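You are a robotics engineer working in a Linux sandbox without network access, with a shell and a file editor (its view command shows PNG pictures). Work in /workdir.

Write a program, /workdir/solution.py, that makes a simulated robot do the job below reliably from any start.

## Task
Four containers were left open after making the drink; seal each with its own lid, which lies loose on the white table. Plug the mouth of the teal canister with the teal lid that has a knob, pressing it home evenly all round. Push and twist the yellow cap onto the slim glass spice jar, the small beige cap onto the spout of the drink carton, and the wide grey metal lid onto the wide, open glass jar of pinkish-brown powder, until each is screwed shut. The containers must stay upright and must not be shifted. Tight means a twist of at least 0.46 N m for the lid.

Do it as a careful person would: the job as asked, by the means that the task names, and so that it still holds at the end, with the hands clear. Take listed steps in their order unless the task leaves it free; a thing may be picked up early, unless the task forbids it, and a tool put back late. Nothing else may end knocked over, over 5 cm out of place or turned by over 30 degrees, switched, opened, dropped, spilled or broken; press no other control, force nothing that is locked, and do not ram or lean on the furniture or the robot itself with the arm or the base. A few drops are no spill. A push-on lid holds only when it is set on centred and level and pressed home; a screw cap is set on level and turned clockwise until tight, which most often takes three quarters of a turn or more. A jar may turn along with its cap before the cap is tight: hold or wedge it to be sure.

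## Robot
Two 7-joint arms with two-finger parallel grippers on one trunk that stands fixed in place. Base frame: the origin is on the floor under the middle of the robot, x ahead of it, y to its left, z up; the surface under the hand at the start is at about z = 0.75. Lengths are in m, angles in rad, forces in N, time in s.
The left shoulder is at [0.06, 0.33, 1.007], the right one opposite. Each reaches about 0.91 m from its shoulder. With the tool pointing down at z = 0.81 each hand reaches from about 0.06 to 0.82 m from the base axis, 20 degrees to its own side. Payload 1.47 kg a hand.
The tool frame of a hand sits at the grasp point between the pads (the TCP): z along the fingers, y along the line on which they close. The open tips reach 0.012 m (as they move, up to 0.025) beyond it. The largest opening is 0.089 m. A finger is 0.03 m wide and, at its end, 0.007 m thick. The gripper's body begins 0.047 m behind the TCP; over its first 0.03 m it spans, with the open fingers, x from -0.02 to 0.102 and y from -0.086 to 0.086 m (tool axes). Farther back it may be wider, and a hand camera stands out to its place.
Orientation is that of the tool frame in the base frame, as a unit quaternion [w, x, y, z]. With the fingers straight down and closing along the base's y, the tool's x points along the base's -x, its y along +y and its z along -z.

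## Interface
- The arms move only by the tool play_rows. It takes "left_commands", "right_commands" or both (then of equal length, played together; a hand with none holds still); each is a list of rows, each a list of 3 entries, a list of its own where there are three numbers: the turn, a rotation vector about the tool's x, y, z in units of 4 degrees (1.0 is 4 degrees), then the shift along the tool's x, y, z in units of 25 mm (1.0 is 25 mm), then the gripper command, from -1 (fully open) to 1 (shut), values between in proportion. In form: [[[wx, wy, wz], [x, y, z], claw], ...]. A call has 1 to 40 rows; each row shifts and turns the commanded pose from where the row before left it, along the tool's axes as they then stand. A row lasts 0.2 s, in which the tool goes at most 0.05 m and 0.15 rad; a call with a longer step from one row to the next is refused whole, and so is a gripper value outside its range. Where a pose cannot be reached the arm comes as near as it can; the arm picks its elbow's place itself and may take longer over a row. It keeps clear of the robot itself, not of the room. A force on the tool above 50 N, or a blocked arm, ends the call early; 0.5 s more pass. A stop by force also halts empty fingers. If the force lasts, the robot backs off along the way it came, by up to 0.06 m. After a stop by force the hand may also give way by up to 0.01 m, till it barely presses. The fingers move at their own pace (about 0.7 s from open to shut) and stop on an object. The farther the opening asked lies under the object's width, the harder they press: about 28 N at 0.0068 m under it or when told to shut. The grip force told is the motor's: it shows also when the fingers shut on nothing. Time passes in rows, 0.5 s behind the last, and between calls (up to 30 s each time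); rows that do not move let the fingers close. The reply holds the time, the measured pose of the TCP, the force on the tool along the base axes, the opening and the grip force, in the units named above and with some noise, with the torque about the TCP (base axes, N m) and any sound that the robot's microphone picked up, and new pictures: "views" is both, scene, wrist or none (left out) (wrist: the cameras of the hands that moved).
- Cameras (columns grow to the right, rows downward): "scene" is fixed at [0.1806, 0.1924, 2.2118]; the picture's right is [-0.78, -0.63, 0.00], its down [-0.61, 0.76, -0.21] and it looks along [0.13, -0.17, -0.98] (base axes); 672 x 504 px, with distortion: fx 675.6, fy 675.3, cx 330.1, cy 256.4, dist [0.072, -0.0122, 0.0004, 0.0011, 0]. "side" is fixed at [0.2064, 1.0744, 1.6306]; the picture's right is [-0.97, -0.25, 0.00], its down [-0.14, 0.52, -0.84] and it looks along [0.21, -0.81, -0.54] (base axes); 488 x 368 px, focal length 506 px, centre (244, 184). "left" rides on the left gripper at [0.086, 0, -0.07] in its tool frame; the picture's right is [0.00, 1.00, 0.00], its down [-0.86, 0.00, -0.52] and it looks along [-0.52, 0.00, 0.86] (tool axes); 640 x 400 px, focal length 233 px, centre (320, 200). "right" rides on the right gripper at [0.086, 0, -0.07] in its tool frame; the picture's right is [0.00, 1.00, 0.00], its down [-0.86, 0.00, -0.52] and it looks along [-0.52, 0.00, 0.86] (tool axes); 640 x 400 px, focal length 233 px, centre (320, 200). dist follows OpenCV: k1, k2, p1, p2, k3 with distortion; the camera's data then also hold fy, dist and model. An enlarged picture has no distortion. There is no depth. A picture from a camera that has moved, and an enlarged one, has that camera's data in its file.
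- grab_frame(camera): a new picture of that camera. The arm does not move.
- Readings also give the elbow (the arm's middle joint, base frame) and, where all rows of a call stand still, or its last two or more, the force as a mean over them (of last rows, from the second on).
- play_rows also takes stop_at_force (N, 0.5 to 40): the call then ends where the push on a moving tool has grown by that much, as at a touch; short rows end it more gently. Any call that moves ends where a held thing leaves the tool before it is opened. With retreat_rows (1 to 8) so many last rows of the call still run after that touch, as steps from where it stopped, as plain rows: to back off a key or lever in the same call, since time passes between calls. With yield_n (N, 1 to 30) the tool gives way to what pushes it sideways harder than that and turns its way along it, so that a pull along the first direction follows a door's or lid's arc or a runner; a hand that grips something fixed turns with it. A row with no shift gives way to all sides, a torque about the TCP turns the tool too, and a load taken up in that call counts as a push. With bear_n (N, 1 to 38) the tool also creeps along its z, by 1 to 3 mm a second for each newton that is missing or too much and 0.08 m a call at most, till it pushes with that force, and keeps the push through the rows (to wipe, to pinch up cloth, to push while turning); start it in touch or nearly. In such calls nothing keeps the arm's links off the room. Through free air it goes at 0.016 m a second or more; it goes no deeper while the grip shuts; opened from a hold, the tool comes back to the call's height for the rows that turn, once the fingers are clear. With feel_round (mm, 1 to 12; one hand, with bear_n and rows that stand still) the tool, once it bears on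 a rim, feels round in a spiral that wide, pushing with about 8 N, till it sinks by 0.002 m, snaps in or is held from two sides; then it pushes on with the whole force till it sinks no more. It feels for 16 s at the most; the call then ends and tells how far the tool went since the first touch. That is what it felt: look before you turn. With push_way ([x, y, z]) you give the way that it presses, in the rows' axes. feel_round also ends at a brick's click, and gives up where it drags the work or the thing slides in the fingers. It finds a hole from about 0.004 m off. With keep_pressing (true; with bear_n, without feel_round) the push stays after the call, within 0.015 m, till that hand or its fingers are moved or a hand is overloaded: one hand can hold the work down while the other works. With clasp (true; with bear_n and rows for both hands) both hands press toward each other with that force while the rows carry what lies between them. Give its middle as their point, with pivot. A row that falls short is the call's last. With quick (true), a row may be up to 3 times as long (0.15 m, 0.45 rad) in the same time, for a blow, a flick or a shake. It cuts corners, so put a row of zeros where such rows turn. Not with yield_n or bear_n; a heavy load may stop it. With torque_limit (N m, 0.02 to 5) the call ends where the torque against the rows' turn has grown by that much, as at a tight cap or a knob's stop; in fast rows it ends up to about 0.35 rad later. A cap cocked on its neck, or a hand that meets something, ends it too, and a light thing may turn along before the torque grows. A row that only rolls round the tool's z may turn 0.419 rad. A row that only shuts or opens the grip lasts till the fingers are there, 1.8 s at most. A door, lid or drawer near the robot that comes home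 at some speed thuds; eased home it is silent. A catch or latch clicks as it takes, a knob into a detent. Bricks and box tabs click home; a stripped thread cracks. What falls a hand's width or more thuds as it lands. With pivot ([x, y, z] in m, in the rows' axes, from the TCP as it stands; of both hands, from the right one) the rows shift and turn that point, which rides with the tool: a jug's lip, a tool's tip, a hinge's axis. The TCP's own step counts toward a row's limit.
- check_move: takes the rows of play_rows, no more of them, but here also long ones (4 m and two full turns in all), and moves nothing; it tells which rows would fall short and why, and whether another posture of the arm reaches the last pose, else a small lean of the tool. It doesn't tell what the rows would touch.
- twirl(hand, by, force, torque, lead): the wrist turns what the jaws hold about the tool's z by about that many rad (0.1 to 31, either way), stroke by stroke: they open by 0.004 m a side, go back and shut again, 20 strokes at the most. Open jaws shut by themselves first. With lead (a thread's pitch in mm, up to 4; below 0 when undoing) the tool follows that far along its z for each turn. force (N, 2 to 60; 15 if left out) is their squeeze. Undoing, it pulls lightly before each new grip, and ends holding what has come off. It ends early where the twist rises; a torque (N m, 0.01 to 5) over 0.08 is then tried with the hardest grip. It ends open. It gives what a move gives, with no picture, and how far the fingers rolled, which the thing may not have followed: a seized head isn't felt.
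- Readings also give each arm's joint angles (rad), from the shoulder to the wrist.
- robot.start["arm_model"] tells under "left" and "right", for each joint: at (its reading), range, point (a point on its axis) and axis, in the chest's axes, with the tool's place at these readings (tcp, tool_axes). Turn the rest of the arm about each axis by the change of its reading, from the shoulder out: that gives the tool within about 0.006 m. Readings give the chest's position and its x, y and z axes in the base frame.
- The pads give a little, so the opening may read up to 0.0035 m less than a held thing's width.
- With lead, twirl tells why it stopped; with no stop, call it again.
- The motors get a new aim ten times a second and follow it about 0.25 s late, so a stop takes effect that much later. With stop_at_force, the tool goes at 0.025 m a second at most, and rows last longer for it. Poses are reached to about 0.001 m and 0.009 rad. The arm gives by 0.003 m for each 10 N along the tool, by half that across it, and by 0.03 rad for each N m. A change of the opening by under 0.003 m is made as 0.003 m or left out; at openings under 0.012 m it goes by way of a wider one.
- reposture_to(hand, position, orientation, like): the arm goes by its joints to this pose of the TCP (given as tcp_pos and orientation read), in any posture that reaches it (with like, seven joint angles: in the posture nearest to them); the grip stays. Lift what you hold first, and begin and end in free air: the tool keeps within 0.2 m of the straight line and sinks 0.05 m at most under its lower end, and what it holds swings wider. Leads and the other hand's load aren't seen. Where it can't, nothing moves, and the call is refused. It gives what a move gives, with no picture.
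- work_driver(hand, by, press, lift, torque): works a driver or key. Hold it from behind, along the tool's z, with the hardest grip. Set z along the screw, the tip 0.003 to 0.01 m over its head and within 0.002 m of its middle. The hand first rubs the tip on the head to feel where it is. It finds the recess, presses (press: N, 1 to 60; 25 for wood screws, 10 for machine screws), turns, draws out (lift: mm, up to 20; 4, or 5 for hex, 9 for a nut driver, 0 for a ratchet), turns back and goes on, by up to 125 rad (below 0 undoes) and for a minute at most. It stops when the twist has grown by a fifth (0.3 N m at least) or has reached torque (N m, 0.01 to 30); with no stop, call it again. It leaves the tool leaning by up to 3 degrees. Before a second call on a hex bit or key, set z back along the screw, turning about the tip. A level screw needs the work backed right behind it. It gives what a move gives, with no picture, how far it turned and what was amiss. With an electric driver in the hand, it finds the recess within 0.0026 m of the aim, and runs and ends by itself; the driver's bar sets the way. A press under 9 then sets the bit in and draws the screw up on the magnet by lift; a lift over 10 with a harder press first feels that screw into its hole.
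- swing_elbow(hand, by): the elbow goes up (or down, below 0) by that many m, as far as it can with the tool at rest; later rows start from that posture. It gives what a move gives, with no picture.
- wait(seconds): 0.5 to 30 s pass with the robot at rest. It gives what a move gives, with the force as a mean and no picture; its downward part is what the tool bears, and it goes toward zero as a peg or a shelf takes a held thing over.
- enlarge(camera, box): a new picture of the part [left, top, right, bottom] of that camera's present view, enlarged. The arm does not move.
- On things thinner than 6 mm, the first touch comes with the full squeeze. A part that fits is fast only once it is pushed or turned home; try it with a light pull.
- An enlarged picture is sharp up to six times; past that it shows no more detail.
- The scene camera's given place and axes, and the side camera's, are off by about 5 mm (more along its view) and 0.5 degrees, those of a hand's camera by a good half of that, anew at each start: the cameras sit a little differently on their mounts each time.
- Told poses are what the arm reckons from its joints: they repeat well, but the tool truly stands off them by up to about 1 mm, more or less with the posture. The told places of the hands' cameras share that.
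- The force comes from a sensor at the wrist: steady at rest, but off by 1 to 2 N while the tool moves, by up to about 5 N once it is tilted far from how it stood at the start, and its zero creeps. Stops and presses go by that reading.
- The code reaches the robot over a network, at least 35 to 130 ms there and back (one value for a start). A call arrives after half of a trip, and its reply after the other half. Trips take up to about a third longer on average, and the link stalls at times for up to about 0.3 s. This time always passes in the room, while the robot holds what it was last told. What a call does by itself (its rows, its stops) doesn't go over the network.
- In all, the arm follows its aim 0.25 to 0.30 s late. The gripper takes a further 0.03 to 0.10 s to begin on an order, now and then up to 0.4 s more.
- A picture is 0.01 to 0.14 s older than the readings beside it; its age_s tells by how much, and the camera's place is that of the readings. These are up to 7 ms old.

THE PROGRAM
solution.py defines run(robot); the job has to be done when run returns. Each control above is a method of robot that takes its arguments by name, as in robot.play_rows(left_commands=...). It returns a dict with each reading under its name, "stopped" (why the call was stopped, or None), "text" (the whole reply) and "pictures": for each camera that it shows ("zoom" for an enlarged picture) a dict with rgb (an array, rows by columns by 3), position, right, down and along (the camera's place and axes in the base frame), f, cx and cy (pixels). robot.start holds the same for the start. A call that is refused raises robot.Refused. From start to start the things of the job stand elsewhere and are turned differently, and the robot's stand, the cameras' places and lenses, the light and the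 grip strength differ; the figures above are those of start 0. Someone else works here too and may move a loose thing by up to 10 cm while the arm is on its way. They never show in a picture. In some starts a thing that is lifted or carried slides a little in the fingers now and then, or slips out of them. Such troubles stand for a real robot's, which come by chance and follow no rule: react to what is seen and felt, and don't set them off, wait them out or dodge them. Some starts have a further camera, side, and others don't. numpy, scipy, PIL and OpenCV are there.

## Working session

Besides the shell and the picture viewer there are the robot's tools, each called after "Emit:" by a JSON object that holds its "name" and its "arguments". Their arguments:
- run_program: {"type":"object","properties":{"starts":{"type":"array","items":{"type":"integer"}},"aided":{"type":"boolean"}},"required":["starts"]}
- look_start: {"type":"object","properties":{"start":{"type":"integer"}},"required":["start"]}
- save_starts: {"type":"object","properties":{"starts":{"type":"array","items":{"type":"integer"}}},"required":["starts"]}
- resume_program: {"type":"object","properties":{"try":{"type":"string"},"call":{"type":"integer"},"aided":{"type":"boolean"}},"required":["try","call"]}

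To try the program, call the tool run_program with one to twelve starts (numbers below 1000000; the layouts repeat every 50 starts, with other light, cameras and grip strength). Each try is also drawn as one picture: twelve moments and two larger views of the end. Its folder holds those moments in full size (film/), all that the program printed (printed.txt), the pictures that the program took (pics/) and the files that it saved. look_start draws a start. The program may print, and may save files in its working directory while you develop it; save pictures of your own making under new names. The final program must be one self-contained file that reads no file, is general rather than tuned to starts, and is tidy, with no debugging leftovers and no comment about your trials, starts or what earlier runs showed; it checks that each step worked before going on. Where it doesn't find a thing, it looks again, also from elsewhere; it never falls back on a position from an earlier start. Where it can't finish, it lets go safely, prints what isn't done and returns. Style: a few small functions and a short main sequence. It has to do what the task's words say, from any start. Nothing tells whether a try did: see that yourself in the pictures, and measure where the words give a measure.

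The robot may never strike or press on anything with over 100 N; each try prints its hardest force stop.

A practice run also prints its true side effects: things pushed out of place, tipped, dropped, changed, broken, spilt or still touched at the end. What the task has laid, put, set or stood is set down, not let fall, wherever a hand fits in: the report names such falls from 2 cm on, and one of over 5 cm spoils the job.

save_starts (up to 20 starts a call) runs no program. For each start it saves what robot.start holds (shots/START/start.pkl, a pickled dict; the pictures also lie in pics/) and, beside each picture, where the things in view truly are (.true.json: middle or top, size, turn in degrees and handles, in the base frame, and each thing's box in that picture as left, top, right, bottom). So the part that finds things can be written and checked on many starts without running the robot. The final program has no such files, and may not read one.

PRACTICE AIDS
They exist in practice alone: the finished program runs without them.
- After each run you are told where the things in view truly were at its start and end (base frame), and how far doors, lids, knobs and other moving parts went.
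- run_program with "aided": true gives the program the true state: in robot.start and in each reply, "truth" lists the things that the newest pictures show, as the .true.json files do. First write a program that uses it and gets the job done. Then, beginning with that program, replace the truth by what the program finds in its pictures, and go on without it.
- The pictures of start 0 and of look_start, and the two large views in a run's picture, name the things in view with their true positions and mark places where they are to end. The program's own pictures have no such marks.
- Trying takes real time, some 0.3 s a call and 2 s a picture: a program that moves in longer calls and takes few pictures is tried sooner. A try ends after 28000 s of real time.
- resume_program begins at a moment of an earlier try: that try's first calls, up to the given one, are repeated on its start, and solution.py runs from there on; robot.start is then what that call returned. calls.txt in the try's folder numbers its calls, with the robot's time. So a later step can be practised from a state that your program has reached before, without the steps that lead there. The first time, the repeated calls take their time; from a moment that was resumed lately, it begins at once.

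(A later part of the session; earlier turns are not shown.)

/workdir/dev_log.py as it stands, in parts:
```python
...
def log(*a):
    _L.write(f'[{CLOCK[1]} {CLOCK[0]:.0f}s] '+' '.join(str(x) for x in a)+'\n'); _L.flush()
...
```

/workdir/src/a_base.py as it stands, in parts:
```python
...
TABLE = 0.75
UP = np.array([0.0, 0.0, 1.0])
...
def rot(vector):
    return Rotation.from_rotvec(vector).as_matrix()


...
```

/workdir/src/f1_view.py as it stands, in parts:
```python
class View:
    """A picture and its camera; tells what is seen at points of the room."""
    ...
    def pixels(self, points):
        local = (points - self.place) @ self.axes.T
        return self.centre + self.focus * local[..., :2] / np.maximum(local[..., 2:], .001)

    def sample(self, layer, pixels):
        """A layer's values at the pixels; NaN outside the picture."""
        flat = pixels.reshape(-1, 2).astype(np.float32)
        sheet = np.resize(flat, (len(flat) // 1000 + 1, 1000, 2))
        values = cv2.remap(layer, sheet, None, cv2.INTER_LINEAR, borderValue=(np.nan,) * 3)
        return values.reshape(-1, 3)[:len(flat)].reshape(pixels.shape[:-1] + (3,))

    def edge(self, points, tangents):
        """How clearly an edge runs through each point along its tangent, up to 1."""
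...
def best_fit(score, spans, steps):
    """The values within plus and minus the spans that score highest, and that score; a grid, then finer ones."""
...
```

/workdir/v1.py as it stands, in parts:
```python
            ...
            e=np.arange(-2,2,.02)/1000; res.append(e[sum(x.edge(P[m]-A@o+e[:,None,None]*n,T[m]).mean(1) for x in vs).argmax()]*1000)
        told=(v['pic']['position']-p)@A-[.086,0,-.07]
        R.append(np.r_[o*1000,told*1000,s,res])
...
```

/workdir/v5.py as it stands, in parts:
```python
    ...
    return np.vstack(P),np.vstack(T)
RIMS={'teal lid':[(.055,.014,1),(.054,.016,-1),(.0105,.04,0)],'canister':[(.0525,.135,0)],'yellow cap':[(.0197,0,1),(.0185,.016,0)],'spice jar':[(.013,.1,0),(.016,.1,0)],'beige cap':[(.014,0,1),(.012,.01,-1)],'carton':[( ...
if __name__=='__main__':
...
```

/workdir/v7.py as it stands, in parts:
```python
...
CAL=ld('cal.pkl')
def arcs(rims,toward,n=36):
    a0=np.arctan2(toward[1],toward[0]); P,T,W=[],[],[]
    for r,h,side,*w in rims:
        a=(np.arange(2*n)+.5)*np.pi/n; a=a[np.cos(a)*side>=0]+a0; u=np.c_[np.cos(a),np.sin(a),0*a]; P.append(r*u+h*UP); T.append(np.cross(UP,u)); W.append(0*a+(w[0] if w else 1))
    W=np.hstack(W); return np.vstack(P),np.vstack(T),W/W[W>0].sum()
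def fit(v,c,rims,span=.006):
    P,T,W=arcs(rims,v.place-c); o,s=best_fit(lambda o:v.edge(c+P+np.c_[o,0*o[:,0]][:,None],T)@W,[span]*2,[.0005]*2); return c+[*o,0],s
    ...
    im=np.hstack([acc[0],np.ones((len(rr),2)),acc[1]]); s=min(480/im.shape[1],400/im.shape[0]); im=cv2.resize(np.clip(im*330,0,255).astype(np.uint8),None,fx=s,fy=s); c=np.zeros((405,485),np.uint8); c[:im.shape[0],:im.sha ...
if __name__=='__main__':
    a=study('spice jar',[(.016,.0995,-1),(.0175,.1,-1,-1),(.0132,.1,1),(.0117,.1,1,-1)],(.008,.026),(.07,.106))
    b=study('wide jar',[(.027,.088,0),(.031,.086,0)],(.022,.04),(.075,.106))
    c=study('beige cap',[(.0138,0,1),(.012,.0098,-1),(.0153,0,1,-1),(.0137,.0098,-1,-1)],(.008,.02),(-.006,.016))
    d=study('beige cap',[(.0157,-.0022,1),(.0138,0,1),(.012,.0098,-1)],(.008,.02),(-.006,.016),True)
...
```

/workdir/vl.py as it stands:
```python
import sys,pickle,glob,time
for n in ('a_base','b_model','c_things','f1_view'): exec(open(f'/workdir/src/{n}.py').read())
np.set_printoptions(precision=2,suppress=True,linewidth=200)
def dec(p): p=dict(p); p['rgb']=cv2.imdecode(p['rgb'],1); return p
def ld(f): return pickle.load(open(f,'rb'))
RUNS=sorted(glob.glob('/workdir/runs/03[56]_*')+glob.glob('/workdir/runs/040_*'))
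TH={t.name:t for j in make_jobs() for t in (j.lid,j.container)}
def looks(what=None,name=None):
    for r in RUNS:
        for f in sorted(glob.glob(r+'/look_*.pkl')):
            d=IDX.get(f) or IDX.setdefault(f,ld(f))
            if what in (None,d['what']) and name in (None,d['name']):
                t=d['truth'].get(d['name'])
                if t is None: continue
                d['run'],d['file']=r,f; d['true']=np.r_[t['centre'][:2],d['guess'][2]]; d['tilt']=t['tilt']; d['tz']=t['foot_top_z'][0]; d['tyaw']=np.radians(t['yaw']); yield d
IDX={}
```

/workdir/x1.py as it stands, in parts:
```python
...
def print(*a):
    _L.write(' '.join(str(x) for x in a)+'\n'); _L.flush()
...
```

View /workdir/v/a.png

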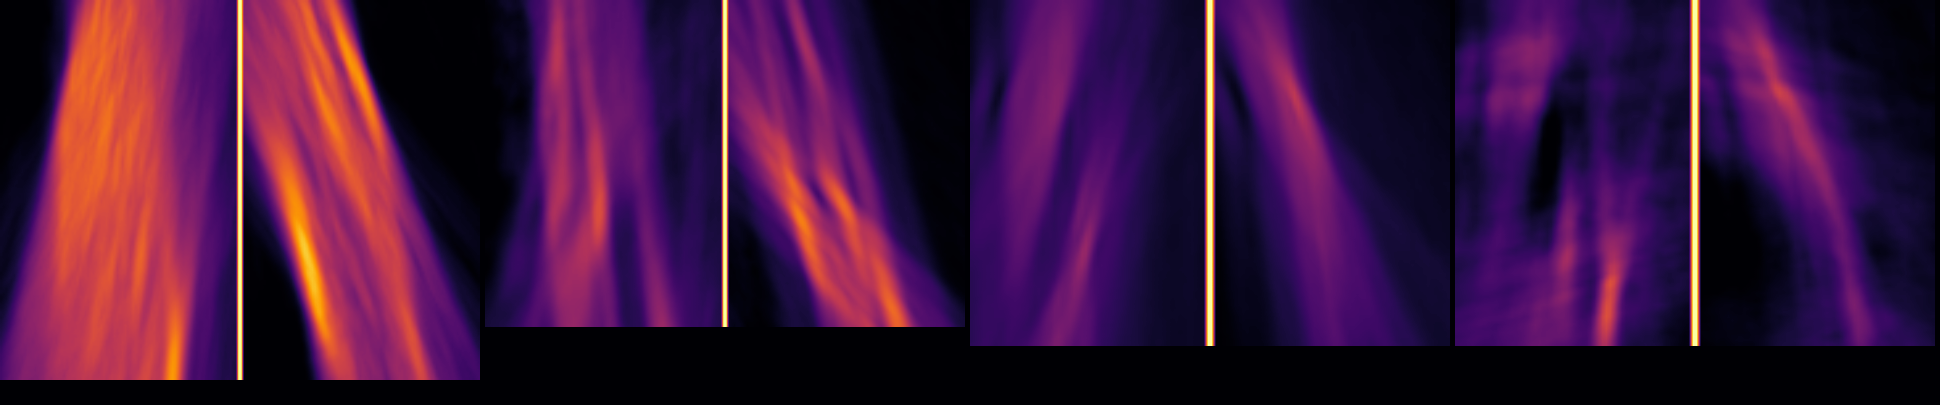

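```bash
cd /workdir; cat > v8.py <<'E'
from v7 import *
RIMS={'teal lid':[(.0546,.013,1),(.0542,.0155,-1),(.0108,.0375,1),(.0104,.0408,-1)],'canister':[(.052,.135,0)],'yellow cap':[(.0196,0,1),(.0188,.0153,0)],
'spice jar':[(.0163,.0995,-1),(.0178,.1,-1,-1),(.0132,.1,1),(.0117,.1,1,-1),(.0126,.0823,-1)],'beige cap':[(.0138,0,1),(.012,.0098,-1)],'carton':[(.009,.2035,0),(.0158,.1932,0)],
'grey lid':[(.0298,.015,0),(.0308,0,1)],'wide jar':[(.0306,.086,0),(.0272,.0883,1),(.0274,.0852,-1),(.0276,.101,0)]}
def held(v,foot,y,rims):
    P,T,W=arcs(rims,v.place-foot); h=np.cross(UP,y)
    def sc(o):
        R=rot(o[:,3:]*y); return v.edge(foot+(o[:,:3]@[h,y,UP])[:,None]+P@R.transpose(0,2,1),T@R.transpose(0,2,1))@W
    return best_fit(sc,[.003,.001,.003,.08],[.0006,.001,.0006,.04])
if __name__=='__main__':
  out={}
  for d in looks():
    if d['what']=='yaw' or d['true'][2]>.751 and d['what']=='loc': continue
    v=View(dec(d['zoom']),d['pose'][1]@CAL[d['run'],d['arm']]); y=d['pose'][1][:,1]; h=np.cross(UP,y); k=(d['run'],d['arm'])
    if d['what']=='loc':
        c,s=fit(v,d['true'],RIMS[d['name']]); o=(c-d['true'])*1000; e=[o@h,o@y,s]
    else:
        t=np.array(d['truth'][d['name']]['centre'])-UP*TH[d['name']].height/2; o,s=held(v,t,y,RIMS[d['name']]); e=[*o[:3]*1000,np.degrees(o[3]),d['tilt'],s]
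    out.setdefault(d['run'],[]).append((d['what'],d['name'],d['arm'],np.array(e),np.arccos(-d['pose'][1][2,2])))
  pickle.dump(out,open('err.pkl','wb'))
E
time python v8.py; cat > v9.py <<'E'
from vl import *
out=ld('err.pkl'); S={}
for r,L in out.items():
    for i,l in enumerate(L):
        if l[0]=='held' and L[i-2][0]=='loc' and L[i-2][1]==l[1]:
            S.setdefault(l[1],[]).append(np.r_[L[i-3][3][:2],L[i-2][3][:2],L[i-1][3][:2],l[3],l[4],int(r.split('start')[1])])
np.set_printoptions(precision=1)
for n,a in S.items():
    a=np.array(a); print(n,len(a)); 
    if n in('beige cap',): print(a)
    print('mean',a.mean(0)); print('sd',a.std(0)); far,close,cont,hl=a[:,0:2],a[:,2:4],a[:,4:6],a[:,6:8]
    for t,e in (('cont-held',cont-hl),('with bias',cont-hl-(far-close)),('1.4',cont-hl-1.4*(far-close)),('far-close',far-close)): print(t,e.mean(0),e.std(0),end='; ')
    print()
E
python v9.py
```

```text
teal lid 16
mean [-0.2  0.1  0.6 -0.  -0.7  0.3 -0.1  0.1 -0.9 -1.1  1.2  0.4  0.2 22.3]
sd [ 0.7  0.9  0.7  0.8  1.   1.1  1.6  1.   1.5  0.7  2.   0.1  0.2 17.7]
cont-held [-0.6  0.2] [1.3 0.8]; with bias [0.2 0.1] [1.5 0.6]; 1.4 [0.5 0. ] [1.7 0.6]; far-close [-0.8  0.1] [0.8 0.4]; 
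yellow cap 16
mean [-0.2  0.2  0.2  0.2  0.   0.1  0.2 -0.  -0.5 -1.5  0.6  0.5  0.2 22.3]
sd [ 0.8  0.7  0.8  0.6  1.   1.   1.3  0.9  1.5  3.6  0.9  0.1  0.3 17.7]
cont-held [-0.2  0.2] [1.8 0.5]; with bias [0.2 0.2] [1.7 0.5]; 1.4 [0.3 0.2] [1.8 0.5]; far-close [-0.4 -0. ] [0.5 0.4]; 
beige cap 17
[[ 0.9  2.6  0.5  3.4 -0.5 -1.3  0.3 -0.6  1.  -1.3  2.   0.6  0.4 15. ]
 [ 0.8  0.3  1.5  0.2  1.7  2.   0.3  1.3 -2.2 -5.3  0.   0.5  0.  32. ]
 [-2.2  0.7 -0.2  1.3 -0.6 -0.4  0.8  0.3  0.7 -2.7  0.   0.6  0.4  7. ]
 [ 0.4 -1.1  0.8 -1.3 -0.7 -0.5  0.9 -1.  -2.4  0.1  1.   0.6  0.6  9. ]
 [-0.8  0.1  0.6 -0.2  3.3 -1.7  2.9 -1.6 -2.7 -1.7  0.   0.6  0.   0. ]
 [ 3.1  1.1  3.3  0.9  2.6 -1.8  3.6 -1.2 -0.1  0.9  0.   0.6  0.8 10. ]
 [ 0.5 -0.2  0.3  0.2  0.4 -0.3  0.4 -1.5 -2.3 -1.1  1.   0.6  0.3 12. ]
 [-1.5 -0.6 -1.5 -0.9 -0.9  1.   0.9  0.5 -0.9  2.4  0.   0.7  0.4 13. ]
 [ 1.2  2.4  2.4  2.2  0.  -0.9  0.9 -0.1 -1.5  3.9  1.   0.5  0.  22. ]
 [ 3.5 -2.5  2.  -2.8  0.2  0.8  0.3 -0.1  1.6 -5.9  0.   0.7  0.3 24. ]
 [-2.5  0.2 -2.4 -0.6 -2.6  1.8 -1.1  1.4 -2.4 10.5  0.   0.6  0.6 26. ]
 [-0.4  0.2 -0.3 -0.2 -0.2  1.7  1.5  1.8  2.2  1.7  0.   0.7  0.  29. ]
 [ 1.5  1.   0.9 -0.   0.1  1.5  1.1  0.9  0.3 -2.   0.   0.6  0.4 30. ]
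 [ 0.6  2.2  1.5  2.1  1.6  0.7  1.7 -0.4 -0.5 -2.6  0.   0.5  0.  30. ]
 [ 0.3  1.4 -0.3  1.9 -0.   1.6 -0.2  1.6 -1.3  4.4  0.   0.6  0.3  4. ]
 [ 0.2  1.6  0.1 -0.1 -0.4  1.5  0.3  0.4 -0.4  6.4  0.   0.6  0.6 59. ]
 [ 2.2 -3.3  2.2 -3.1 -0.3 -0.2  1.5  0.1 -0.3 -0.4  0.   0.5  0.3 65. ]]
mean [ 0.4  0.3  0.7  0.2  0.2  0.3  0.9  0.1 -0.7  0.4  0.3  0.6  0.3 22.8]
sd [ 1.6  1.6  1.4  1.6  1.4  1.2  1.1  1.1  1.5  4.   0.6  0.1  0.2 17.3]
cont-held [-0.7  0.2] [0.9 0.7]; with bias [-0.5  0. ] [1.2 0.6]; 1.4 [-0.4 -0. ] [1.4 0.8]; far-close [-0.2  0.2] [0.8 0.6]; 
grey lid 23
mean [-0.5  0.2  0.7  0.2  0.2  0.2  0.3 -0.3 -0.9 -1.7  8.2  0.5  0.5 25.7]
sd [ 1.   0.9  0.7  0.7  1.5  0.8  1.5  0.9  1.9  3.5 36.2  0.1  0.3 18.9]
cont-held [-0.1  0.6] [1.4 0.9]; with bias [1.  0.5] [1.3 0.9]; 1.4 [1.5 0.5] [1.3 1. ]; far-close [-1.1  0. ] [0.7 0.5]; 
real	0m26.515s
user	0m25.860s
sys	0m1.035s
```

```bash
cd /workdir; grep -h "in hand" runs/03[56]_*/log.txt runs/040_*/log.txt | python -c "
import sys,re,numpy as np
a=np.array([[float(x) for x in re.findall(r'-?\d+\.?\d*(?:e-?\d+)?',l.split('in hand')[1])] for l in sys.stdin]); np.set_printoptions(precision=1,suppress=True,linewidth=200)
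print(a.std(0),a.mean(0)); print(a[(np.abs(a[:,:3]).max(1)>3.5)|(a[:,3]>2)])"
cat > v10.py <<'E'
from v8 import *
out=ld('err.pkl'); S={}; prev=None
for d in looks():
    if d['what']=='held' and d['tilt']<20 and prev['what']=='loc':
        y=d['pose'][1][:,1]; h=np.cross(UP,y); off=d['pose'][1]@CAL[d['run'],d['arm']]
        c,s=fit(View(dec(prev['zoom']),off),prev['true'],RIMS[prev['name']]); ec=(c-prev['true'])@h
        v=View(dec(d['zoom']),off); t=np.array(d['truth'][d['name']]['centre'])-UP*TH[d['name']].height/2; f=d['pose'][0]+d['pose'][1]@d['foot']
        P,T,W=arcs(RIMS[d['name']],v.place-f); row=[]
        for pz,pt in ((1e5,1e5),(0,1e5),(.01,1e5),(.03,1e5),(.01,.003),(.01,.01)):
            def sc(o):
                R=rot(o[:,3:]*y); return v.edge(f+(o[:,:3]@[h,y,UP])[:,None]+P@R.transpose(0,2,1),T@R.transpose(0,2,1))@W-pz*np.abs(o[:,2]*1000)-pt*np.abs(o[:,3]*57)
            o,s=best_fit(sc,[.005,.001,.004,.08*(pt<1)],[.0006,.001,.0006,.04]); row+=[(ec-(f+o[0]*h-t)@h)*1000]
        S.setdefault(d['name'],[]).append(row+[o[1]*1000,o[2]*1000,o[3]*57,s])
    prev=d
for n,a in S.items(): a=np.array(a); print(n,len(a),a.mean(0),a.std(0),sep='\n')
E
time python v10.py
```

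```text
[19.8  1.4 18.3 27.6] [-2.5 -0.2  2.   5.1]
[[  -0.5    0.3   -0.1    3. ]
 [-178.   -11.   164.5    0. ]
 [   1.3   -1.5   -0.4    6. ]
 [  -0.     0.1   -7.2    0. ]
 [   1.    -0.2   -3.7    0. ]
 [  -0.7    0.6    0.6    3. ]
 [   1.3   -1.3    0.9    4. ]
 [   0.    -1.6   -0.1    4. ]
 [  -4.2   -1.1    0.1    6. ]
 [  -1.3    1.1   -0.7    3. ]
 [   0.9   -0.2    2.     9. ]
 [  -0.4   -1.1    0.6  178. ]
 [  -0.    -0.3    1.1  177. ]]
teal lid
16
[-1.92 -1.14 -1.03 -1.75 -0.44 -0.52  0.12 -1.31 -0.79  0.4 ]
[1.28 1.1  1.09 1.2  1.5  1.61 0.9  1.19 0.56 0.06]
yellow cap
19
[ 0.   -0.3  -0.32 -0.07 -0.12 -0.37  0.04  0.31  0.27  0.45]
[2.59 2.21 2.2  2.57 2.31 2.31 0.73 1.44 1.65 0.09]
beige cap
20
[-1.27 -0.75 -0.77 -0.92 -0.77 -0.79  0.16 -0.64 -0.01  0.58]
[1.26 0.69 0.7  0.62 0.71 0.7  1.13 1.35 0.03 0.06]
grey lid
23
[-5.47 -4.85 -4.88 -4.96 -4.81 -4.88 -0.29 -1.29 -0.46  0.49]
[21.27 21.41 21.39 21.38 21.41 21.4   0.68  1.31  1.86  0.11]
real	1m20.762s
user	1m18.855s
sys	0m4.442s
```

```bash
cd /workdir
cat > v11.py <<'E'
from vl import *
ims=[]
for r in (RUNS[4],RUNS[11]):
    d=ld(r+'/survey_01.pkl'); ims.append(np.hstack([dec(v['pic'])['rgb'][...,::-1] for v in d['views']]))
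cv2.imwrite('v/a.png',cv2.resize(np.vstack(ims),None,fx=.8,fy=.8,interpolation=cv2.INTER_AREA))
E
python v11.py
```

```text
(no output)
```

View /workdir/v/a.png

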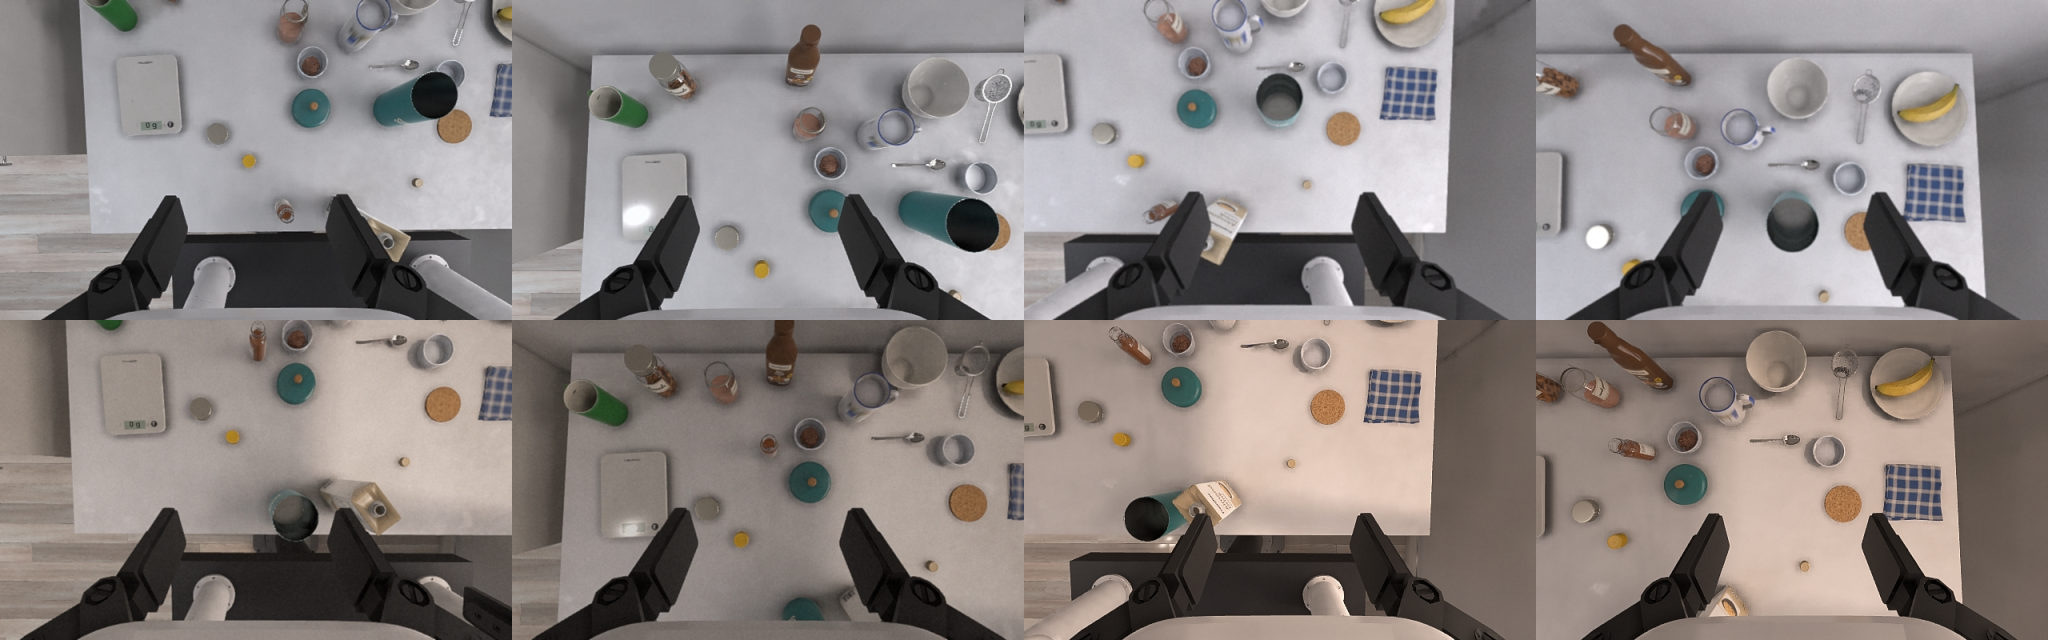

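```bash
cd /workdir; cat >> vl.py <<'E'
def stitch(v):
    t=[dec(x) for x in v['tiles'][:4]]; return dict(t[0],rgb=np.vstack([np.hstack([t[0]['rgb'],t[1]['rgb']]),np.hstack([t[2]['rgb'],t[3]['rgb']])]))
def surveys(blur=1.6):
    CAL=ld('cal.pkl')
    for r in RUNS[:16]:
        d=ld(r+'/survey_01.pkl'); yield r,[View(stitch(v),v['pose'][1]@CAL[r,v['arm']],blur) for v in d['views']],d['truth']
E
cat > v12.py <<'E'
from vl import *
P={'teal lid':[(.035,.022),(.003,.044)],'canister':[(.03,.135),(.053,.08)],'yellow cap':[(.011,.018)],'spice jar':[(.006,.082),(.02,.072)],'beige cap':[(.006,.011),(.026,0)],'carton':[(.003,.203),(.0125,.194),(.024,.192)],'grey lid':[(.018,.015),(.045,0)],'wide jar':[(.018,.04),(.018,.05),(.018,.06)]}
S={}
for r,vs,T in surveys():
    for n,ps in P.items():
        if n not in T: continue
        c=np.r_[T[n]['centre'][:2],TABLE]
        for v in vs:
            u=v.pixels(c+UP*TH[n].height)
            if u[1]>480 or u[1]<20: continue
            to=v.place-c; a=np.arctan2(to[1],to[0])+(np.linspace(-1,1,8) if n=='canister' else np.linspace(0,6.28,8,endpoint=False))
            for rr,h in ps:
                col=np.log(v.sample(v.colours,v.pixels(c+np.c_[rr*np.cos(a),rr*np.sin(a),h+0*a]))+.03)
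                S.setdefault((n,rr,h),[]).append(np.c_[col[:,0]-col[:,1],col[:,2]-col[:,1],col[:,1]])
for k,a in S.items():
    a=np.vstack(a); q=np.nanpercentile(a,[15,50,85],axis=0); print(k,len(a)//8,*q.T)
d=ld(RUNS[7]+'/survey_01.pkl'); print([(t['cx'],t['cy'],t['f']) for t in d['views'][0]['tiles']],d['views'][0]['pic']['cx']); cv2.imwrite('v/a.png',stitch(d['views'][0])['rgb'][:600,:,::-1])
E
python v12.py
```

```text
('teal lid', 0.035, 0.022) 49 [-0.57 -0.5  -0.44] [-0.    0.    0.01] [-0.64 -0.55 -0.46]
('teal lid', 0.003, 0.044) 49 [0.23 0.25 0.26] [-0.39 -0.37 -0.33] [-0.53 -0.46 -0.4 ]
('canister', 0.03, 0.135) 26 [-0.11 -0.05  0.01] [-0.05 -0.04 -0.02] [-1.45 -1.   -0.58]
('canister', 0.053, 0.08) 26 [-0.42 -0.21 -0.1 ] [-0.01  0.01  0.02] [-0.58 -0.3  -0.09]
('yellow cap', 0.011, 0.018) 36 [0.2  0.21 0.22] [-1.23 -1.15 -0.99] [-0.22 -0.17 -0.11]
('spice jar', 0.006, 0.082) 34 [0.13 0.35 0.47] [-0.49 -0.3  -0.07] [-0.97 -0.8  -0.53]
('spice jar', 0.02, 0.072) 34 [0.02 0.08 0.27] [-0.17 -0.04 -0.01] [-0.69 -0.43 -0.22]
('beige cap', 0.006, 0.011) 32 [0.06 0.1  0.12] [-0.22 -0.19 -0.12] [-0.25 -0.1   0.05]
('beige cap', 0.026, 0) 32 [-0.01  0.    0.01] [-0.02 -0.01  0.  ] [-0.12  0.03  0.17]
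('carton', 0.003, 0.203) 26 [0.02 0.09 0.15] [-0.28 -0.17 -0.04] [-1.09 -0.92 -0.74]
('carton', 0.0125, 0.194) 26 [0.01 0.02 0.03] [-0.06 -0.04 -0.03] [-0.55 -0.22 -0.  ]
('carton', 0.024, 0.192) 26 [0.07 0.1  0.12] [-0.22 -0.2  -0.12] [-0.37 -0.22  0.04]
('grey lid', 0.018, 0.015) 54 [0.02 0.03 0.04] [-0.09 -0.08 -0.06] [-0.46 -0.37 -0.12]
('grey lid', 0.045, 0) 54 [-0.01 -0.    0.01] [-0.    0.01  0.01] [-0.19 -0.08  0.  ]
('wide jar', 0.018, 0.04) 44 [0.14 0.26 0.28] [-0.16 -0.15 -0.11] [-0.58 -0.41 -0.28]
('wide jar', 0.018, 0.05) 44 [0.1  0.25 0.28] [-0.16 -0.14 -0.09] [-0.54 -0.4  -0.29]
('wide jar', 0.018, 0.06) 44 [0.01 0.2  0.27] [-0.16 -0.11 -0.01] [-0.54 -0.37 -0.18]
[(640.0, 400.0, 465.4), (0.0, 400.0, 465.4), (640.0, 0.0, 465.4), (0.0, 0.0, 465.4), (320.0, 20.0, 465.4)] 320.0
```

View /workdir/v/a.png

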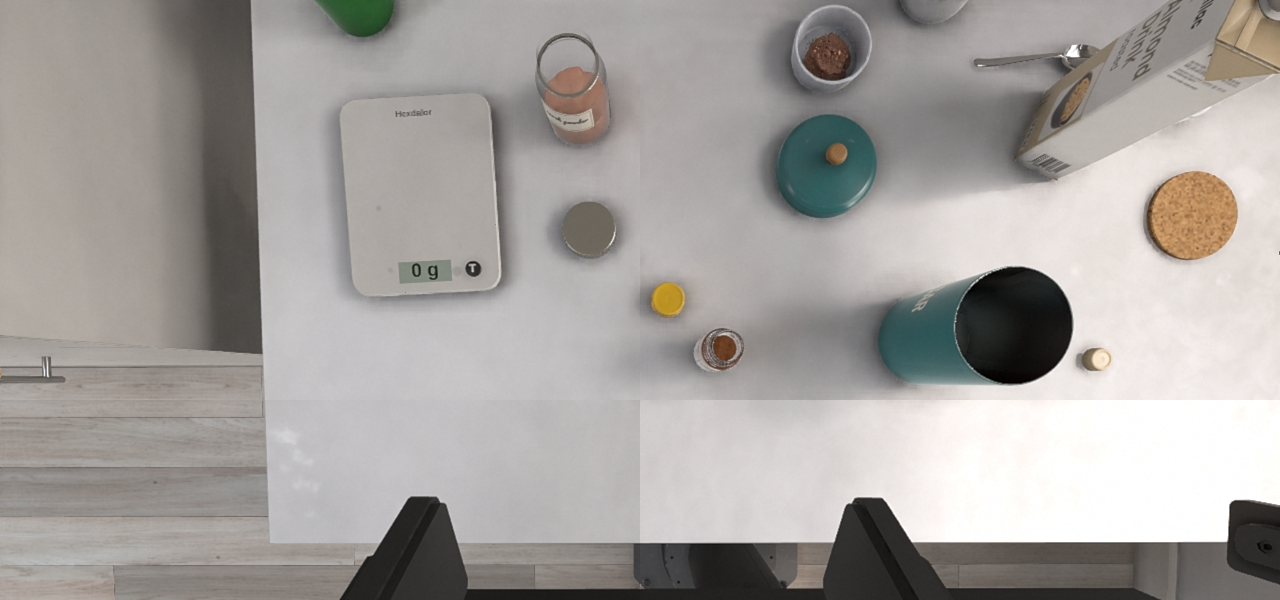

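```bash
cd /workdir; cat > v13.py <<'E'
from vl import *
from v8 import RIMS
HUES={'teal lid':[(.035,.022,0,-.5,0),(.003,.044,0,.25,-.37)],'canister':[(.053,.07,1,-.35,0),(.04,.135,0,-.07,-.04)],'yellow cap':[(.011,.018,0,.21,-1.13)],'spice jar':[(.008,.078,0,.38,-.35)],'beige cap':[(.006,.011,0,.1,-.19),(.026,0,0,0,0)],'carton':[(.0125,.194,0,.02,-.04),(.024,.192,0,.1,-.2)],'grey lid':[(.018,.015,0,.03,-.08),(.045,0,0,0,0)],'wide jar':[(.018,.035,0,.26,-.15)]}
RIMS['spice jar']=[(.0163,.0995,-1),(.0132,.1,1),(.0126,.0823,-1)]
def ring(rows,n):
    a=(np.arange(n)+.5)*2*np.pi/n; out=[]
    for r,h,side,*rest in rows: b=a[np.cos(a)*side>=0]; out.append(np.c_[b,np.tile([r,h,*rest],(len(b),1))])
    return np.vstack(out)
def pts(v,C,g):
    to=v.place-C; a=np.arctan2(to[:,1:2],to[:,:1])+g[:,0]; u=np.stack([np.cos(a),np.sin(a),0*a],-1).astype(np.float32)
    return C[:,None]+g[:,1:2]*u+g[:,2:3]*UP,np.cross(UP,u)
def hue(v,n,C):
    g=ring(HUES[n],6); col=np.log(v.sample(v.colours,v.pixels(pts(v,C,g)[0]))+.03); ch=col[...,::2]-col[...,1:2]
    return np.nan_to_num(np.exp(-.5*((ch-g[:,3:])**2).sum(-1)/(.04+.25*np.hypot(*g[:,3:].T))**2)).mean(1)
def edges(v,n,C): return v.edge(*pts(v,C,ring(RIMS[n],16))).mean(1)
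X,Y=np.meshgrid(np.arange(.15,1.05,.003),np.arange(-.55,.55,.003)); G=np.stack([X,Y,TABLE+0*X],-1).reshape(-1,3)
if __name__=='__main__':
  CAL=ld('cal.pkl'); R={}
  for r in RUNS[:16]:
    d=ld(r+'/survey_01.pkl'); T=d['truth']; vs=[View(dec(v['pic']),v['pose'][1]@CAL[r,v['arm']],.9) for v in d['views']]
    for n in HUES:
        if n not in T: continue
        M=[]
        for v in vs:
            h=hue(v,n,G); m=h>.35; e=np.zeros(len(G)); e[m]=edges(v,n,G[m]); M.append([x.reshape(X.shape).astype(np.float32) for x in (h,e)])
        R[r,n]=(np.array(M).astype(np.float16),np.array(T[n]['centre'][:2]))
  pickle.dump(R,open('/tmp/maps.pkl','wb'))
E
time python v13.py; cat > v14.py <<'E'
from v13 import *
R=ld('/tmp/maps.pkl')
for label,f in (('e*h',lambda h,e:e*h),('e*h^2',lambda h,e:e*h*h)):
  for n in HUES:
    out=[]
    for (r,m),(M,t) in R.items():
        if m!=n: continue
        M=M.astype(np.float32); s=np.sort([cv2.dilate(f(*x),np.ones((3,3))) for x in M],0)[-2:].mean(0); s=cv2.GaussianBlur(s,(0,0),1); dd=np.hypot(X-t[0],Y-t[1]); i=np.where(dd<.02,s,0).argmax(); j=np.where(dd>.02,s,0).argmax()
        out.append((s.flat[i],s.flat[j],dd.flat[i]*1000))
    o=np.array(out); print(label,n,'true',o[:,0].min().round(2),np.median(o[:,0]).round(2),'false',np.median(o[:,1]).round(2),o[:,1].max().round(2),'ratio',np.sort(o[:,0]/o[:,1])[:3],'err',o[:,2].max().round(1))
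E
python v14.py
```

```text
e*h teal lid true 0.51 0.55 false 0.13 0.13 ratio [4.1  4.14 4.21] err 5.0
e*h canister true 0.24 0.35 false 0.08 0.11 ratio [3.04 3.39 3.71] err 3.6
e*h yellow cap true 0.51 0.54 false 0.16 0.21 ratio [2.65 2.69 2.85] err 4.5
e*h spice jar true 0.11 0.2 false 0.09 0.12 ratio [1.18 1.19 1.21] err 4.2
e*h beige cap true 0.42 0.47 false 0.18 0.22 ratio [2.13 2.27 2.4 ] err 6.3
e*h carton true 0.02 0.26 false 0.08 0.1 ratio [0.31 2.06 2.26] err 15.0
e*h grey lid true 0.34 0.4 false 0.24 0.31 ratio [1.42 1.51 1.55] err 7.0
e*h wide jar true 0.17 0.29 false 0.14 0.18 ratio [1.28 1.56 1.75] err 6.3
e*h^2 teal lid true 0.49 0.52 false 0.06 0.07 ratio [7.61 7.94 7.98] err 5.0
e*h^2 canister true 0.11 0.21 false 0.04 0.07 ratio [2.67 3.26 3.65] err 3.6
e*h^2 yellow cap true 0.49 0.53 false 0.11 0.16 ratio [3.35 3.35 3.53] err 4.5
e*h^2 spice jar true 0.07 0.14 false 0.07 0.1 ratio [0.83 1.09 1.14] err 3.6
e*h^2 beige cap true 0.34 0.46 false 0.1 0.13 ratio [3.06 3.69 4.02] err 6.3
e*h^2 carton true 0.01 0.22 false 0.04 0.05 ratio [0.33 3.21 4.11] err 15.0
e*h^2 grey lid true 0.33 0.39 false 0.21 0.26 ratio [1.53 1.61 1.62] err 7.0
e*h^2 wide jar true 0.14 0.27 false 0.12 0.15 ratio [1.39 1.75 1.89] err 6.3
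real	2m20.313s
user	2m10.995s
sys	0m12.924s
```

```bash
cd /workdir; cat > v13.py <<'E'
from vl import *
N,F,A,S=(0,90),(90,180),(0,180),(60,120)
RIMS={'teal lid':[(.0546,.013,N),(.0542,.0155,F),(.0108,.0375,N),(.0104,.0408,F)],'canister':[(.052,.135,A)],'yellow cap':[(.0196,0,N),(.0188,.0153,A)],
'spice jar':[(.0163,.0995,F),(.0132,.1,N),(.0126,.0823,F),(.021,.07,S),(.021,.005,N)],'beige cap':[(.0138,0,N),(.012,.0098,F)],'carton':[(.009,.2035,A),(.0158,.1932,A)],
'grey lid':[(.0298,.015,A),(.0308,0,N)],'wide jar':[(.0306,.086,A),(.0272,.0883,N),(.0274,.0852,F),(.034,.003,N)]}
HUES={'teal lid':[(.035,.022,A,-.5,0),(.003,.044,A,.25,-.37)],'canister':[(.053,.07,N,-.35,0),(.04,.135,A,-.07,-.04)],'yellow cap':[(.011,.018,A,.21,-1.13)],
'spice jar':[(.008,.078,A,.33,-.28),(.03,.07,S,0,0),(.024,.1,F,0,0)],'beige cap':[(.006,.011,A,.1,-.19),(.026,0,A,0,0)],'carton':[(.0125,.194,A,.02,-.04),(.024,.192,A,.1,-.2)],'grey lid':[(.018,.015,A,.03,-.08),(.045,0,A,0,0)],'wide jar':[(.02,.035,A,.26,-.15),(.045,.04,S,0,0)]}
def ring(rows,n):
    a=(np.arange(n)+.5)*360/n-180; out=[]
    for k,(r,h,(lo,hi),*rest) in enumerate(rows): b=np.radians(a[(abs(a)>lo)&(abs(a)<hi)]); out.append(np.c_[b,np.tile([r,h,k,*rest],(len(b),1))])
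    return np.vstack(out)
def pts(v,C,g):
    to=v.place-C; a=np.arctan2(to[:,1:2],to[:,:1])+g[:,0]; u=np.stack([np.cos(a),np.sin(a),0*a],-1).astype(np.float32)
    return C[:,None]+g[:,1:2]*u+g[:,2:3]*UP,np.cross(UP,u)
def hue(v,n,C):
    out=np.ones(len(C))
    for row in HUES[n]:
        m=out>.1; g=ring([row],8); col=np.log(v.sample(v.colours,v.pixels(pts(v,C[m],g)[0]))+.03); ch=col[...,::2]-col[...,1:2]
        out[m]*=np.nan_to_num(np.exp(-.5*((ch-row[3:])**2).sum(-1)/(.025+.28*np.hypot(*row[3:]))**2)).mean(1); out[~m]=0
    return out
def edges(v,n,C): return v.edge(*pts(v,C,ring(RIMS[n],16))).mean(1)
X,Y=np.meshgrid(np.arange(.15,1.05,.003),np.arange(-.55,.55,.003)); G=np.stack([X,Y,TABLE+0*X],-1).reshape(-1,3)
if __name__=='__main__':
  CAL=ld('cal.pkl'); R={}
  for r in RUNS[:16]:
    d=ld(r+'/survey_01.pkl'); T=d['truth']; vs=[View(dec(v['pic']),v['pose'][1]@CAL[r,v['arm']],.9) for v in d['views']]
    for n in HUES:
        if n not in T: continue
        M=[]
        for v in vs:
            h=hue(v,n,G); m=h>.1; e=np.zeros(len(G)); e[m]=edges(v,n,G[m]); M.append([x.reshape(X.shape).astype(np.float32) for x in (h,e)])
        R[r,n]=(np.array(M).astype(np.float16),np.array(T[n]['centre'][:2]))
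  pickle.dump(R,open('/tmp/maps.pkl','wb'))
E
time python v13.py; sed -i "s/(('e\*h',lambda h,e:e\*h),.*:$/(('e*h',lambda h,e:e*h),('e*h.5',lambda h,e:e*h**.5)):/" v14.py; python v14.py
```

```text
e*h teal lid true 0.49 0.52 false 0.03 0.06 ratio [ 8.68 12.3  15.91] err 5.0
e*h canister true 0.03 0.11 false 0.03 0.05 ratio [1.93 2.01 2.82] err 5.0
e*h yellow cap true 0.51 0.55 false 0.17 0.22 ratio [2.56 2.64 2.8 ] err 4.5
e*h spice jar true 0.11 0.14 false 0.05 0.12 ratio [1.28 2.03 2.09] err 5.1
e*h beige cap true 0.23 0.4 false 0.06 0.09 ratio [3.87 4.26 4.63] err 4.1
e*h carton true 0.01 0.21 false 0.02 0.03 ratio [0.57 5.37 6.1 ] err 9.5
e*h grey lid true 0.28 0.36 false 0.18 0.23 ratio [1.57 1.64 1.68] err 7.0
e*h wide jar true 0.14 0.27 false 0.1 0.15 ratio [1.4  1.53 1.76] err 4.2
e*h.5 teal lid true 0.51 0.54 false 0.04 0.08 ratio [ 6.98  9.94 10.72] err 4.1
e*h.5 canister true 0.09 0.25 false 0.06 0.09 ratio [2.47 2.62 3.24] err 5.0
e*h.5 yellow cap true 0.52 0.55 false 0.2 0.26 ratio [2.2  2.2  2.34] err 4.5
e*h.5 spice jar true 0.17 0.21 false 0.07 0.16 ratio [1.52 2.26 2.4 ] err 5.1
e*h.5 beige cap true 0.36 0.46 false 0.09 0.13 ratio [3.28 3.41 3.76] err 6.3
e*h.5 carton true 0.02 0.25 false 0.05 0.06 ratio [0.58 3.7  3.81] err 9.5
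e*h.5 grey lid true 0.33 0.38 false 0.22 0.29 ratio [1.4  1.51 1.51] err 7.0
e*h.5 wide jar true 0.2 0.31 false 0.14 0.21 ratio [1.44 1.5  1.52] err 4.2
real	1m47.664s
user	1m39.367s
sys	0m10.208s
```

```bash
cd /workdir; cat > src/f1_view.py <<'E'
class View:
    """A picture and its camera; tells what is seen at points of the room."""

    def __init__(self, picture, offset=0.0, blur=1.2):
        self.place = picture["position"] + offset
        self.axes = np.array([picture["right"], picture["down"], picture["along"]])
        self.focus, self.centre = picture["f"], np.array([picture["cx"], picture["cy"]]) - .5
        image = cv2.GaussianBlur(picture["rgb"].astype(np.float32), (0, 0), blur)
        self.colours = image / np.percentile(image + 1, 75, axis=(0, 1)).astype(np.float32)
        across, down = (cv2.Sobel(self.colours, -1, *way, scale=blur / 8) for way in ((1, 0), (0, 1)))
        self.slopes = np.dstack([(a * b).sum(2) for a, b in ((across, across), (across, down), (down, down))])

    def pixels(self, points):
        local = (points - self.place) @ self.axes.T
        return self.centre + self.focus * local[..., :2] / np.maximum(local[..., 2:], .001)

    def sample(self, layer, pixels):
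        """A layer's values at the pixels; NaN outside the picture."""
        flat = pixels.reshape(-1, 2).astype(np.float32)
        sheet = np.resize(flat, (len(flat) // 1000 + 1, 1000, 2))
        values = cv2.remap(layer, sheet, None, cv2.INTER_LINEAR, borderValue=(np.nan,) * 3)
        return values.reshape(-1, 3)[:len(flat)].reshape(pixels.shape[:-1] + (3,))

    def edge(self, points, tangents):
        """How clearly an edge runs through each point along its tangent, up to 1."""
        pixels = self.pixels(points)
        along = self.pixels(points + .0005 * tangents) - pixels
        u, v = np.moveaxis(along / (np.linalg.norm(along, axis=-1, keepdims=True) + 1e-9), -1, 0)
        uu, uv, vv = np.moveaxis(self.sample(self.slopes, pixels), -1, 0)
        crossing = np.sqrt(np.abs(v * v * uu - 2 * u * v * uv + u * u * vv))
        running = np.sqrt(np.abs(u * u * uu + 2 * u * v * uv + v * v * vv))
        return np.nan_to_num((crossing - running) / (crossing + .06))

    def arc(self, feet, radius, height, part, count):
        """Points and tangents, from each foot, of a level circle's part as this camera faces it."""
        angles = (np.arange(count) + .5) * 360 / count - 180
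        toward = self.place - feet
        angles = np.radians(angles[(abs(angles) > part[0]) & (abs(angles) < part[1])]) + np.arctan2(toward[:, 1:2], toward[:, :1])
        outward = np.stack([np.cos(angles), np.sin(angles), 0 * angles], -1)
        return radius * outward + height * UP, np.cross(UP, outward)

    def rims(self, feet, rims, count=72, tilts=np.eye(3)):
        """How well the rims of a thing show if it stands at each of the feet."""
        arcs = [self.arc(feet, *rim, count) for rim in rims]
        points, tangents = (np.concatenate(parts, 1) @ np.swapaxes(tilts, -1, -2) for parts in zip(*arcs))
        return self.edge(feet[:, None] + points, tangents).mean(1)

    def hue(self, feet, radius, height, part, hue):
        """How well the colour on an arc matches a hue, up to 1."""
        points = feet[:, None] + self.arc(feet, radius, height, part, 8)[0]
        colours = np.log(self.sample(self.colours, self.pixels(points)) + .03)
        miss = np.linalg.norm(colours[..., ::2] - colours[..., 1:2] - hue, axis=-1) / (.025 + .28 * np.hypot(*hue))
        return np.nan_to_num(np.exp(-miss ** 2 / 2)).mean(1)


def best_fit(score, spans, steps):
    """The values within plus and minus the spans that score highest, and that score; a grid, then finer ones."""
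    best, steps = np.zeros(len(spans)), np.array(steps, float)
    counts = np.ceil(np.array(spans) / steps)
    for _ in range(5):
        grid = best + steps * np.array(list(product(*(np.arange(-count, count + 1) for count in counts))))
        scores = np.concatenate([score(part) for part in np.array_split(grid, len(grid) // 2000 + 1)])
        best, steps, counts = grid[scores.argmax()], steps / 2, np.minimum(counts, 3)
    return best, scores.max()


def lines(*ends):
    """Points and tangents along straight lines, each given by its two ends."""
    points = np.vstack([np.linspace(start, end, 10) for start, end in ends])
    ways = np.repeat([np.subtract(end, start) for start, end in ends], 10, 0)
    return points, ways / np.linalg.norm(ways, axis=1, keepdims=True)


E
cat > src/f0_looks.py <<'E'
# Parts of a circle, in degrees from the side that faces the camera.
FRONT, NEAR, FLANKS, FAR, ROUND = (0, 45), (0, 90), (60, 120), (90, 180), (0, 180)
# Edges that a thing shows: radius, height over its foot, and part.
RIMS = {
    "teal lid": [(.0546, .013, NEAR), (.0542, .0155, FAR), (.0108, .0375, NEAR), (.0104, .0408, FAR)],
    "yellow cap": [(.0196, 0, NEAR), (.0188, .0153, ROUND)],
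    "beige cap": [(.0138, 0, NEAR), (.012, .0098, FAR)],
    "grey lid": [(.0308, 0, NEAR), (.0298, .015, ROUND)],
    "canister": [(.052, .135, ROUND)],
    "spice jar": [(.0163, .0995, FAR), (.0132, .1, NEAR), (.0126, .0823, FAR), (.021, .07, FLANKS)],
    "carton": [(.009, .2035, ROUND), (.0158, .1932, ROUND)],
    "wide jar": [(.0306, .086, ROUND), (.0272, .0883, NEAR), (.0274, .0852, FAR), (.0276, .101, ROUND)],
}
# Arcs of known hue (log red / green, log blue / green): first a thing's own colour, then what lies round it.
WHITE, TAN = (0, 0), (.1, -.19)
HUES = {
    "teal lid": [(.035, .022, ROUND, (-.5, 0)), (.003, .044, ROUND, (.25, -.37))],
    "yellow cap": [(.011, .018, ROUND, (.21, -1.13)), (.032, 0, ROUND, WHITE)],
    "beige cap": [(.006, .011, ROUND, TAN), (.026, 0, ROUND, WHITE)],
    "grey lid": [(.018, .015, ROUND, (.03, -.08)), (.045, 0, ROUND, WHITE)],
    "canister": [(.053, .04, FRONT, (-.4, 0)), (.04, .135, ROUND, (-.07, -.04))],
    "spice jar": [(.008, .078, ROUND, (.33, -.28)), (.03, .07, FLANKS, WHITE), (.024, .1, FAR, WHITE)],
    "carton": [(.024, .192, ROUND, TAN), (.0125, .194, ROUND, (.02, -.04))],
    "wide jar": [(.02, .035, ROUND, (.26, -.15)), (.045, .04, FLANKS, WHITE)],
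}
# Edges of a finger in tool axes, with y from its pad.
FINGER = np.array([[[.015, .0015, .012], [.015, .0055, .012]], [[.011, 0, .012], [-.011, 0, .012]],
                   [[-.015, 0, .007], [-.015, 0, -.015]], [[.015, .007, .009], [.015, .007, -.002]]])


E
sed -i "s/'c_things','f1_view'/'c_things','f0_looks','f1_view'/" vl.py
cat > v15.py <<'E'
from vl import *
CAL=ld('cal.pkl'); S={}; rng=np.random.default_rng(0); bad=[]
def loc(v,c,rims):
    o,s=best_fit(lambda o:v.rims(c+o,rims),[.015,.015,0],[.0006,.0006,1]); return c+o,s
for d in looks('loc'):
    n=d['name']
    if d['tilt']>20 or sys.argv[1:] and n not in sys.argv[1:]: continue
    v=View(dec(d['zoom']),d['pose'][1]@CAL[d['run'],d['arm']]); y=d['pose'][1][:,1]; h=np.cross(UP,y); on=d['true'][2]>.751
    to=v.place-d['true']-UP*TH[n].height; ob=np.degrees(np.arccos(to[2]/np.linalg.norm(to)))
    rims=RIMS[n]+([(.0158,-.0022,NEAR)] if on and n=='beige cap' else [])
    c,s=loc(v,d['true']+np.r_[rng.uniform(-.005,.005,2),0],rims); o=(c-d['true'])*1000
    a=rng.uniform(0,6.3); _,sf=loc(v,d['true']+rng.uniform(.023,.035)*np.r_[np.cos(a),np.sin(a),0],rims)
    S.setdefault((n,on,ob>52),[]).append([o@h,o@y,s,sf])
    if np.hypot(o@h,o@y)>4.2: bad.append(d['file']); print(d['file'][14:],n,o@h//1,o@y//1,round(s,2),round(ob))
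for k,a in sorted(S.items()): a=np.array(a); print(k,len(a),a[:,:2].mean(0),a[:,:2].std(0),'score min',a[:,2].min().round(2),np.median(a[:,2]).round(2),'false',np.median(a[:,3]).round(2),a[:,3].max().round(2))
open('bad.txt','w').write(' '.join(bad))
E
time python v15.py
```

```text
035_start15/look_18.pkl beige cap 9.0 17.0 0.09 110
035_start32/look_14.pkl yellow cap 15.0 2.0 0.48 71
035_start32/look_24.pkl beige cap 4.0 0.0 0.37 45
035_start7/look_14.pkl yellow cap 8.0 -1.0 0.53 69
035_start7/look_28.pkl beige cap -1.0 -12.0 0.15 100
036_start0/look_20.pkl beige cap 4.0 -3.0 0.4 33
036_start0/look_22.pkl beige cap -13.0 -2.0 0.31 82
036_start10/look_21.pkl beige cap 8.0 -1.0 0.26 80
036_start12/look_21.pkl beige cap -10.0 3.0 0.26 74
036_start12/look_25.pkl beige cap -12.0 1.0 0.27 74
036_start12/look_29.pkl beige cap -4.0 2.0 0.28 74
036_start24/look_17.pkl beige cap 3.0 -3.0 0.33 5
036_start26/look_18.pkl beige cap -8.0 0.0 0.29 81
036_start26/look_20.pkl beige cap -8.0 0.0 0.29 81
036_start26/look_22.pkl beige cap -7.0 0.0 0.28 81
036_start30/look_30.pkl beige cap -14.0 2.0 0.24 75
036_start4/look_23.pkl beige cap -6.0 -1.0 0.29 87
036_start65/look_18.pkl beige cap 15.0 0.0 0.34 87
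040_start12/look_10.pkl wide jar 4.0 0.0 0.34 38
040_start12/look_12.pkl wide jar 5.0 0.0 0.33 38
('beige cap', np.False_, np.False_) 34 [0.56 0.28] [1.53 1.64] score min 0.27 0.35 false 0.08 0.34
('beige cap', np.True_, np.False_) 51 [0.8  0.24] [1.36 1.01] score min 0.34 0.45 false 0.12 0.22
('beige cap', np.True_, np.True_) 17 [-2.8   1.12] [7.9  5.15] score min 0.09 0.29 false 0.13 0.32
('canister', np.False_, np.False_) 16 [-0.71  0.36] [1.06 1.24] score min 0.4 0.48 false 0.09 0.43
('carton', np.False_, np.False_) 20 [0.3  0.48] [1.3  1.22] score min 0.66 0.72 false 0.13 0.53
('grey lid', np.False_, np.False_) 50 [0.1  0.02] [1.11 0.82] score min 0.33 0.43 false 0.08 0.22
('grey lid', np.True_, np.False_) 24 [0.46 0.07] [1.04 0.64] score min 0.36 0.5 false 0.08 0.24
('spice jar', np.False_, np.False_) 19 [0.05 0.11] [0.92 0.95] score min 0.47 0.58 false 0.18 0.45
('teal lid', np.False_, np.False_) 32 [0.13 0.03] [0.82 0.84] score min 0.51 0.59 false 0.08 0.23
('teal lid', np.True_, np.False_) 16 [-0.01 -0.07] [1.02 0.8 ] score min 0.55 0.6 false 0.09 0.14
('wide jar', np.False_, np.False_) 25 [0.33 0.13] [1.8  0.86] score min 0.33 0.46 false 0.1 0.3
('yellow cap', np.False_, np.False_) 32 [0.01 0.2 ] [0.79 0.68] score min 0.45 0.51 false 0.07 0.49
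('yellow cap', np.True_, np.False_) 41 [0.28 0.4 ] [1.04 1.01] score min 0.43 0.57 false 0.1 0.41
('yellow cap', np.True_, np.True_) 11 [ 3.21 -0.  ] [4.5  1.15] score min 0.41 0.47 false 0.16 0.25
real	1m4.572s
user	0m57.945s
sys	0m7.626s
```

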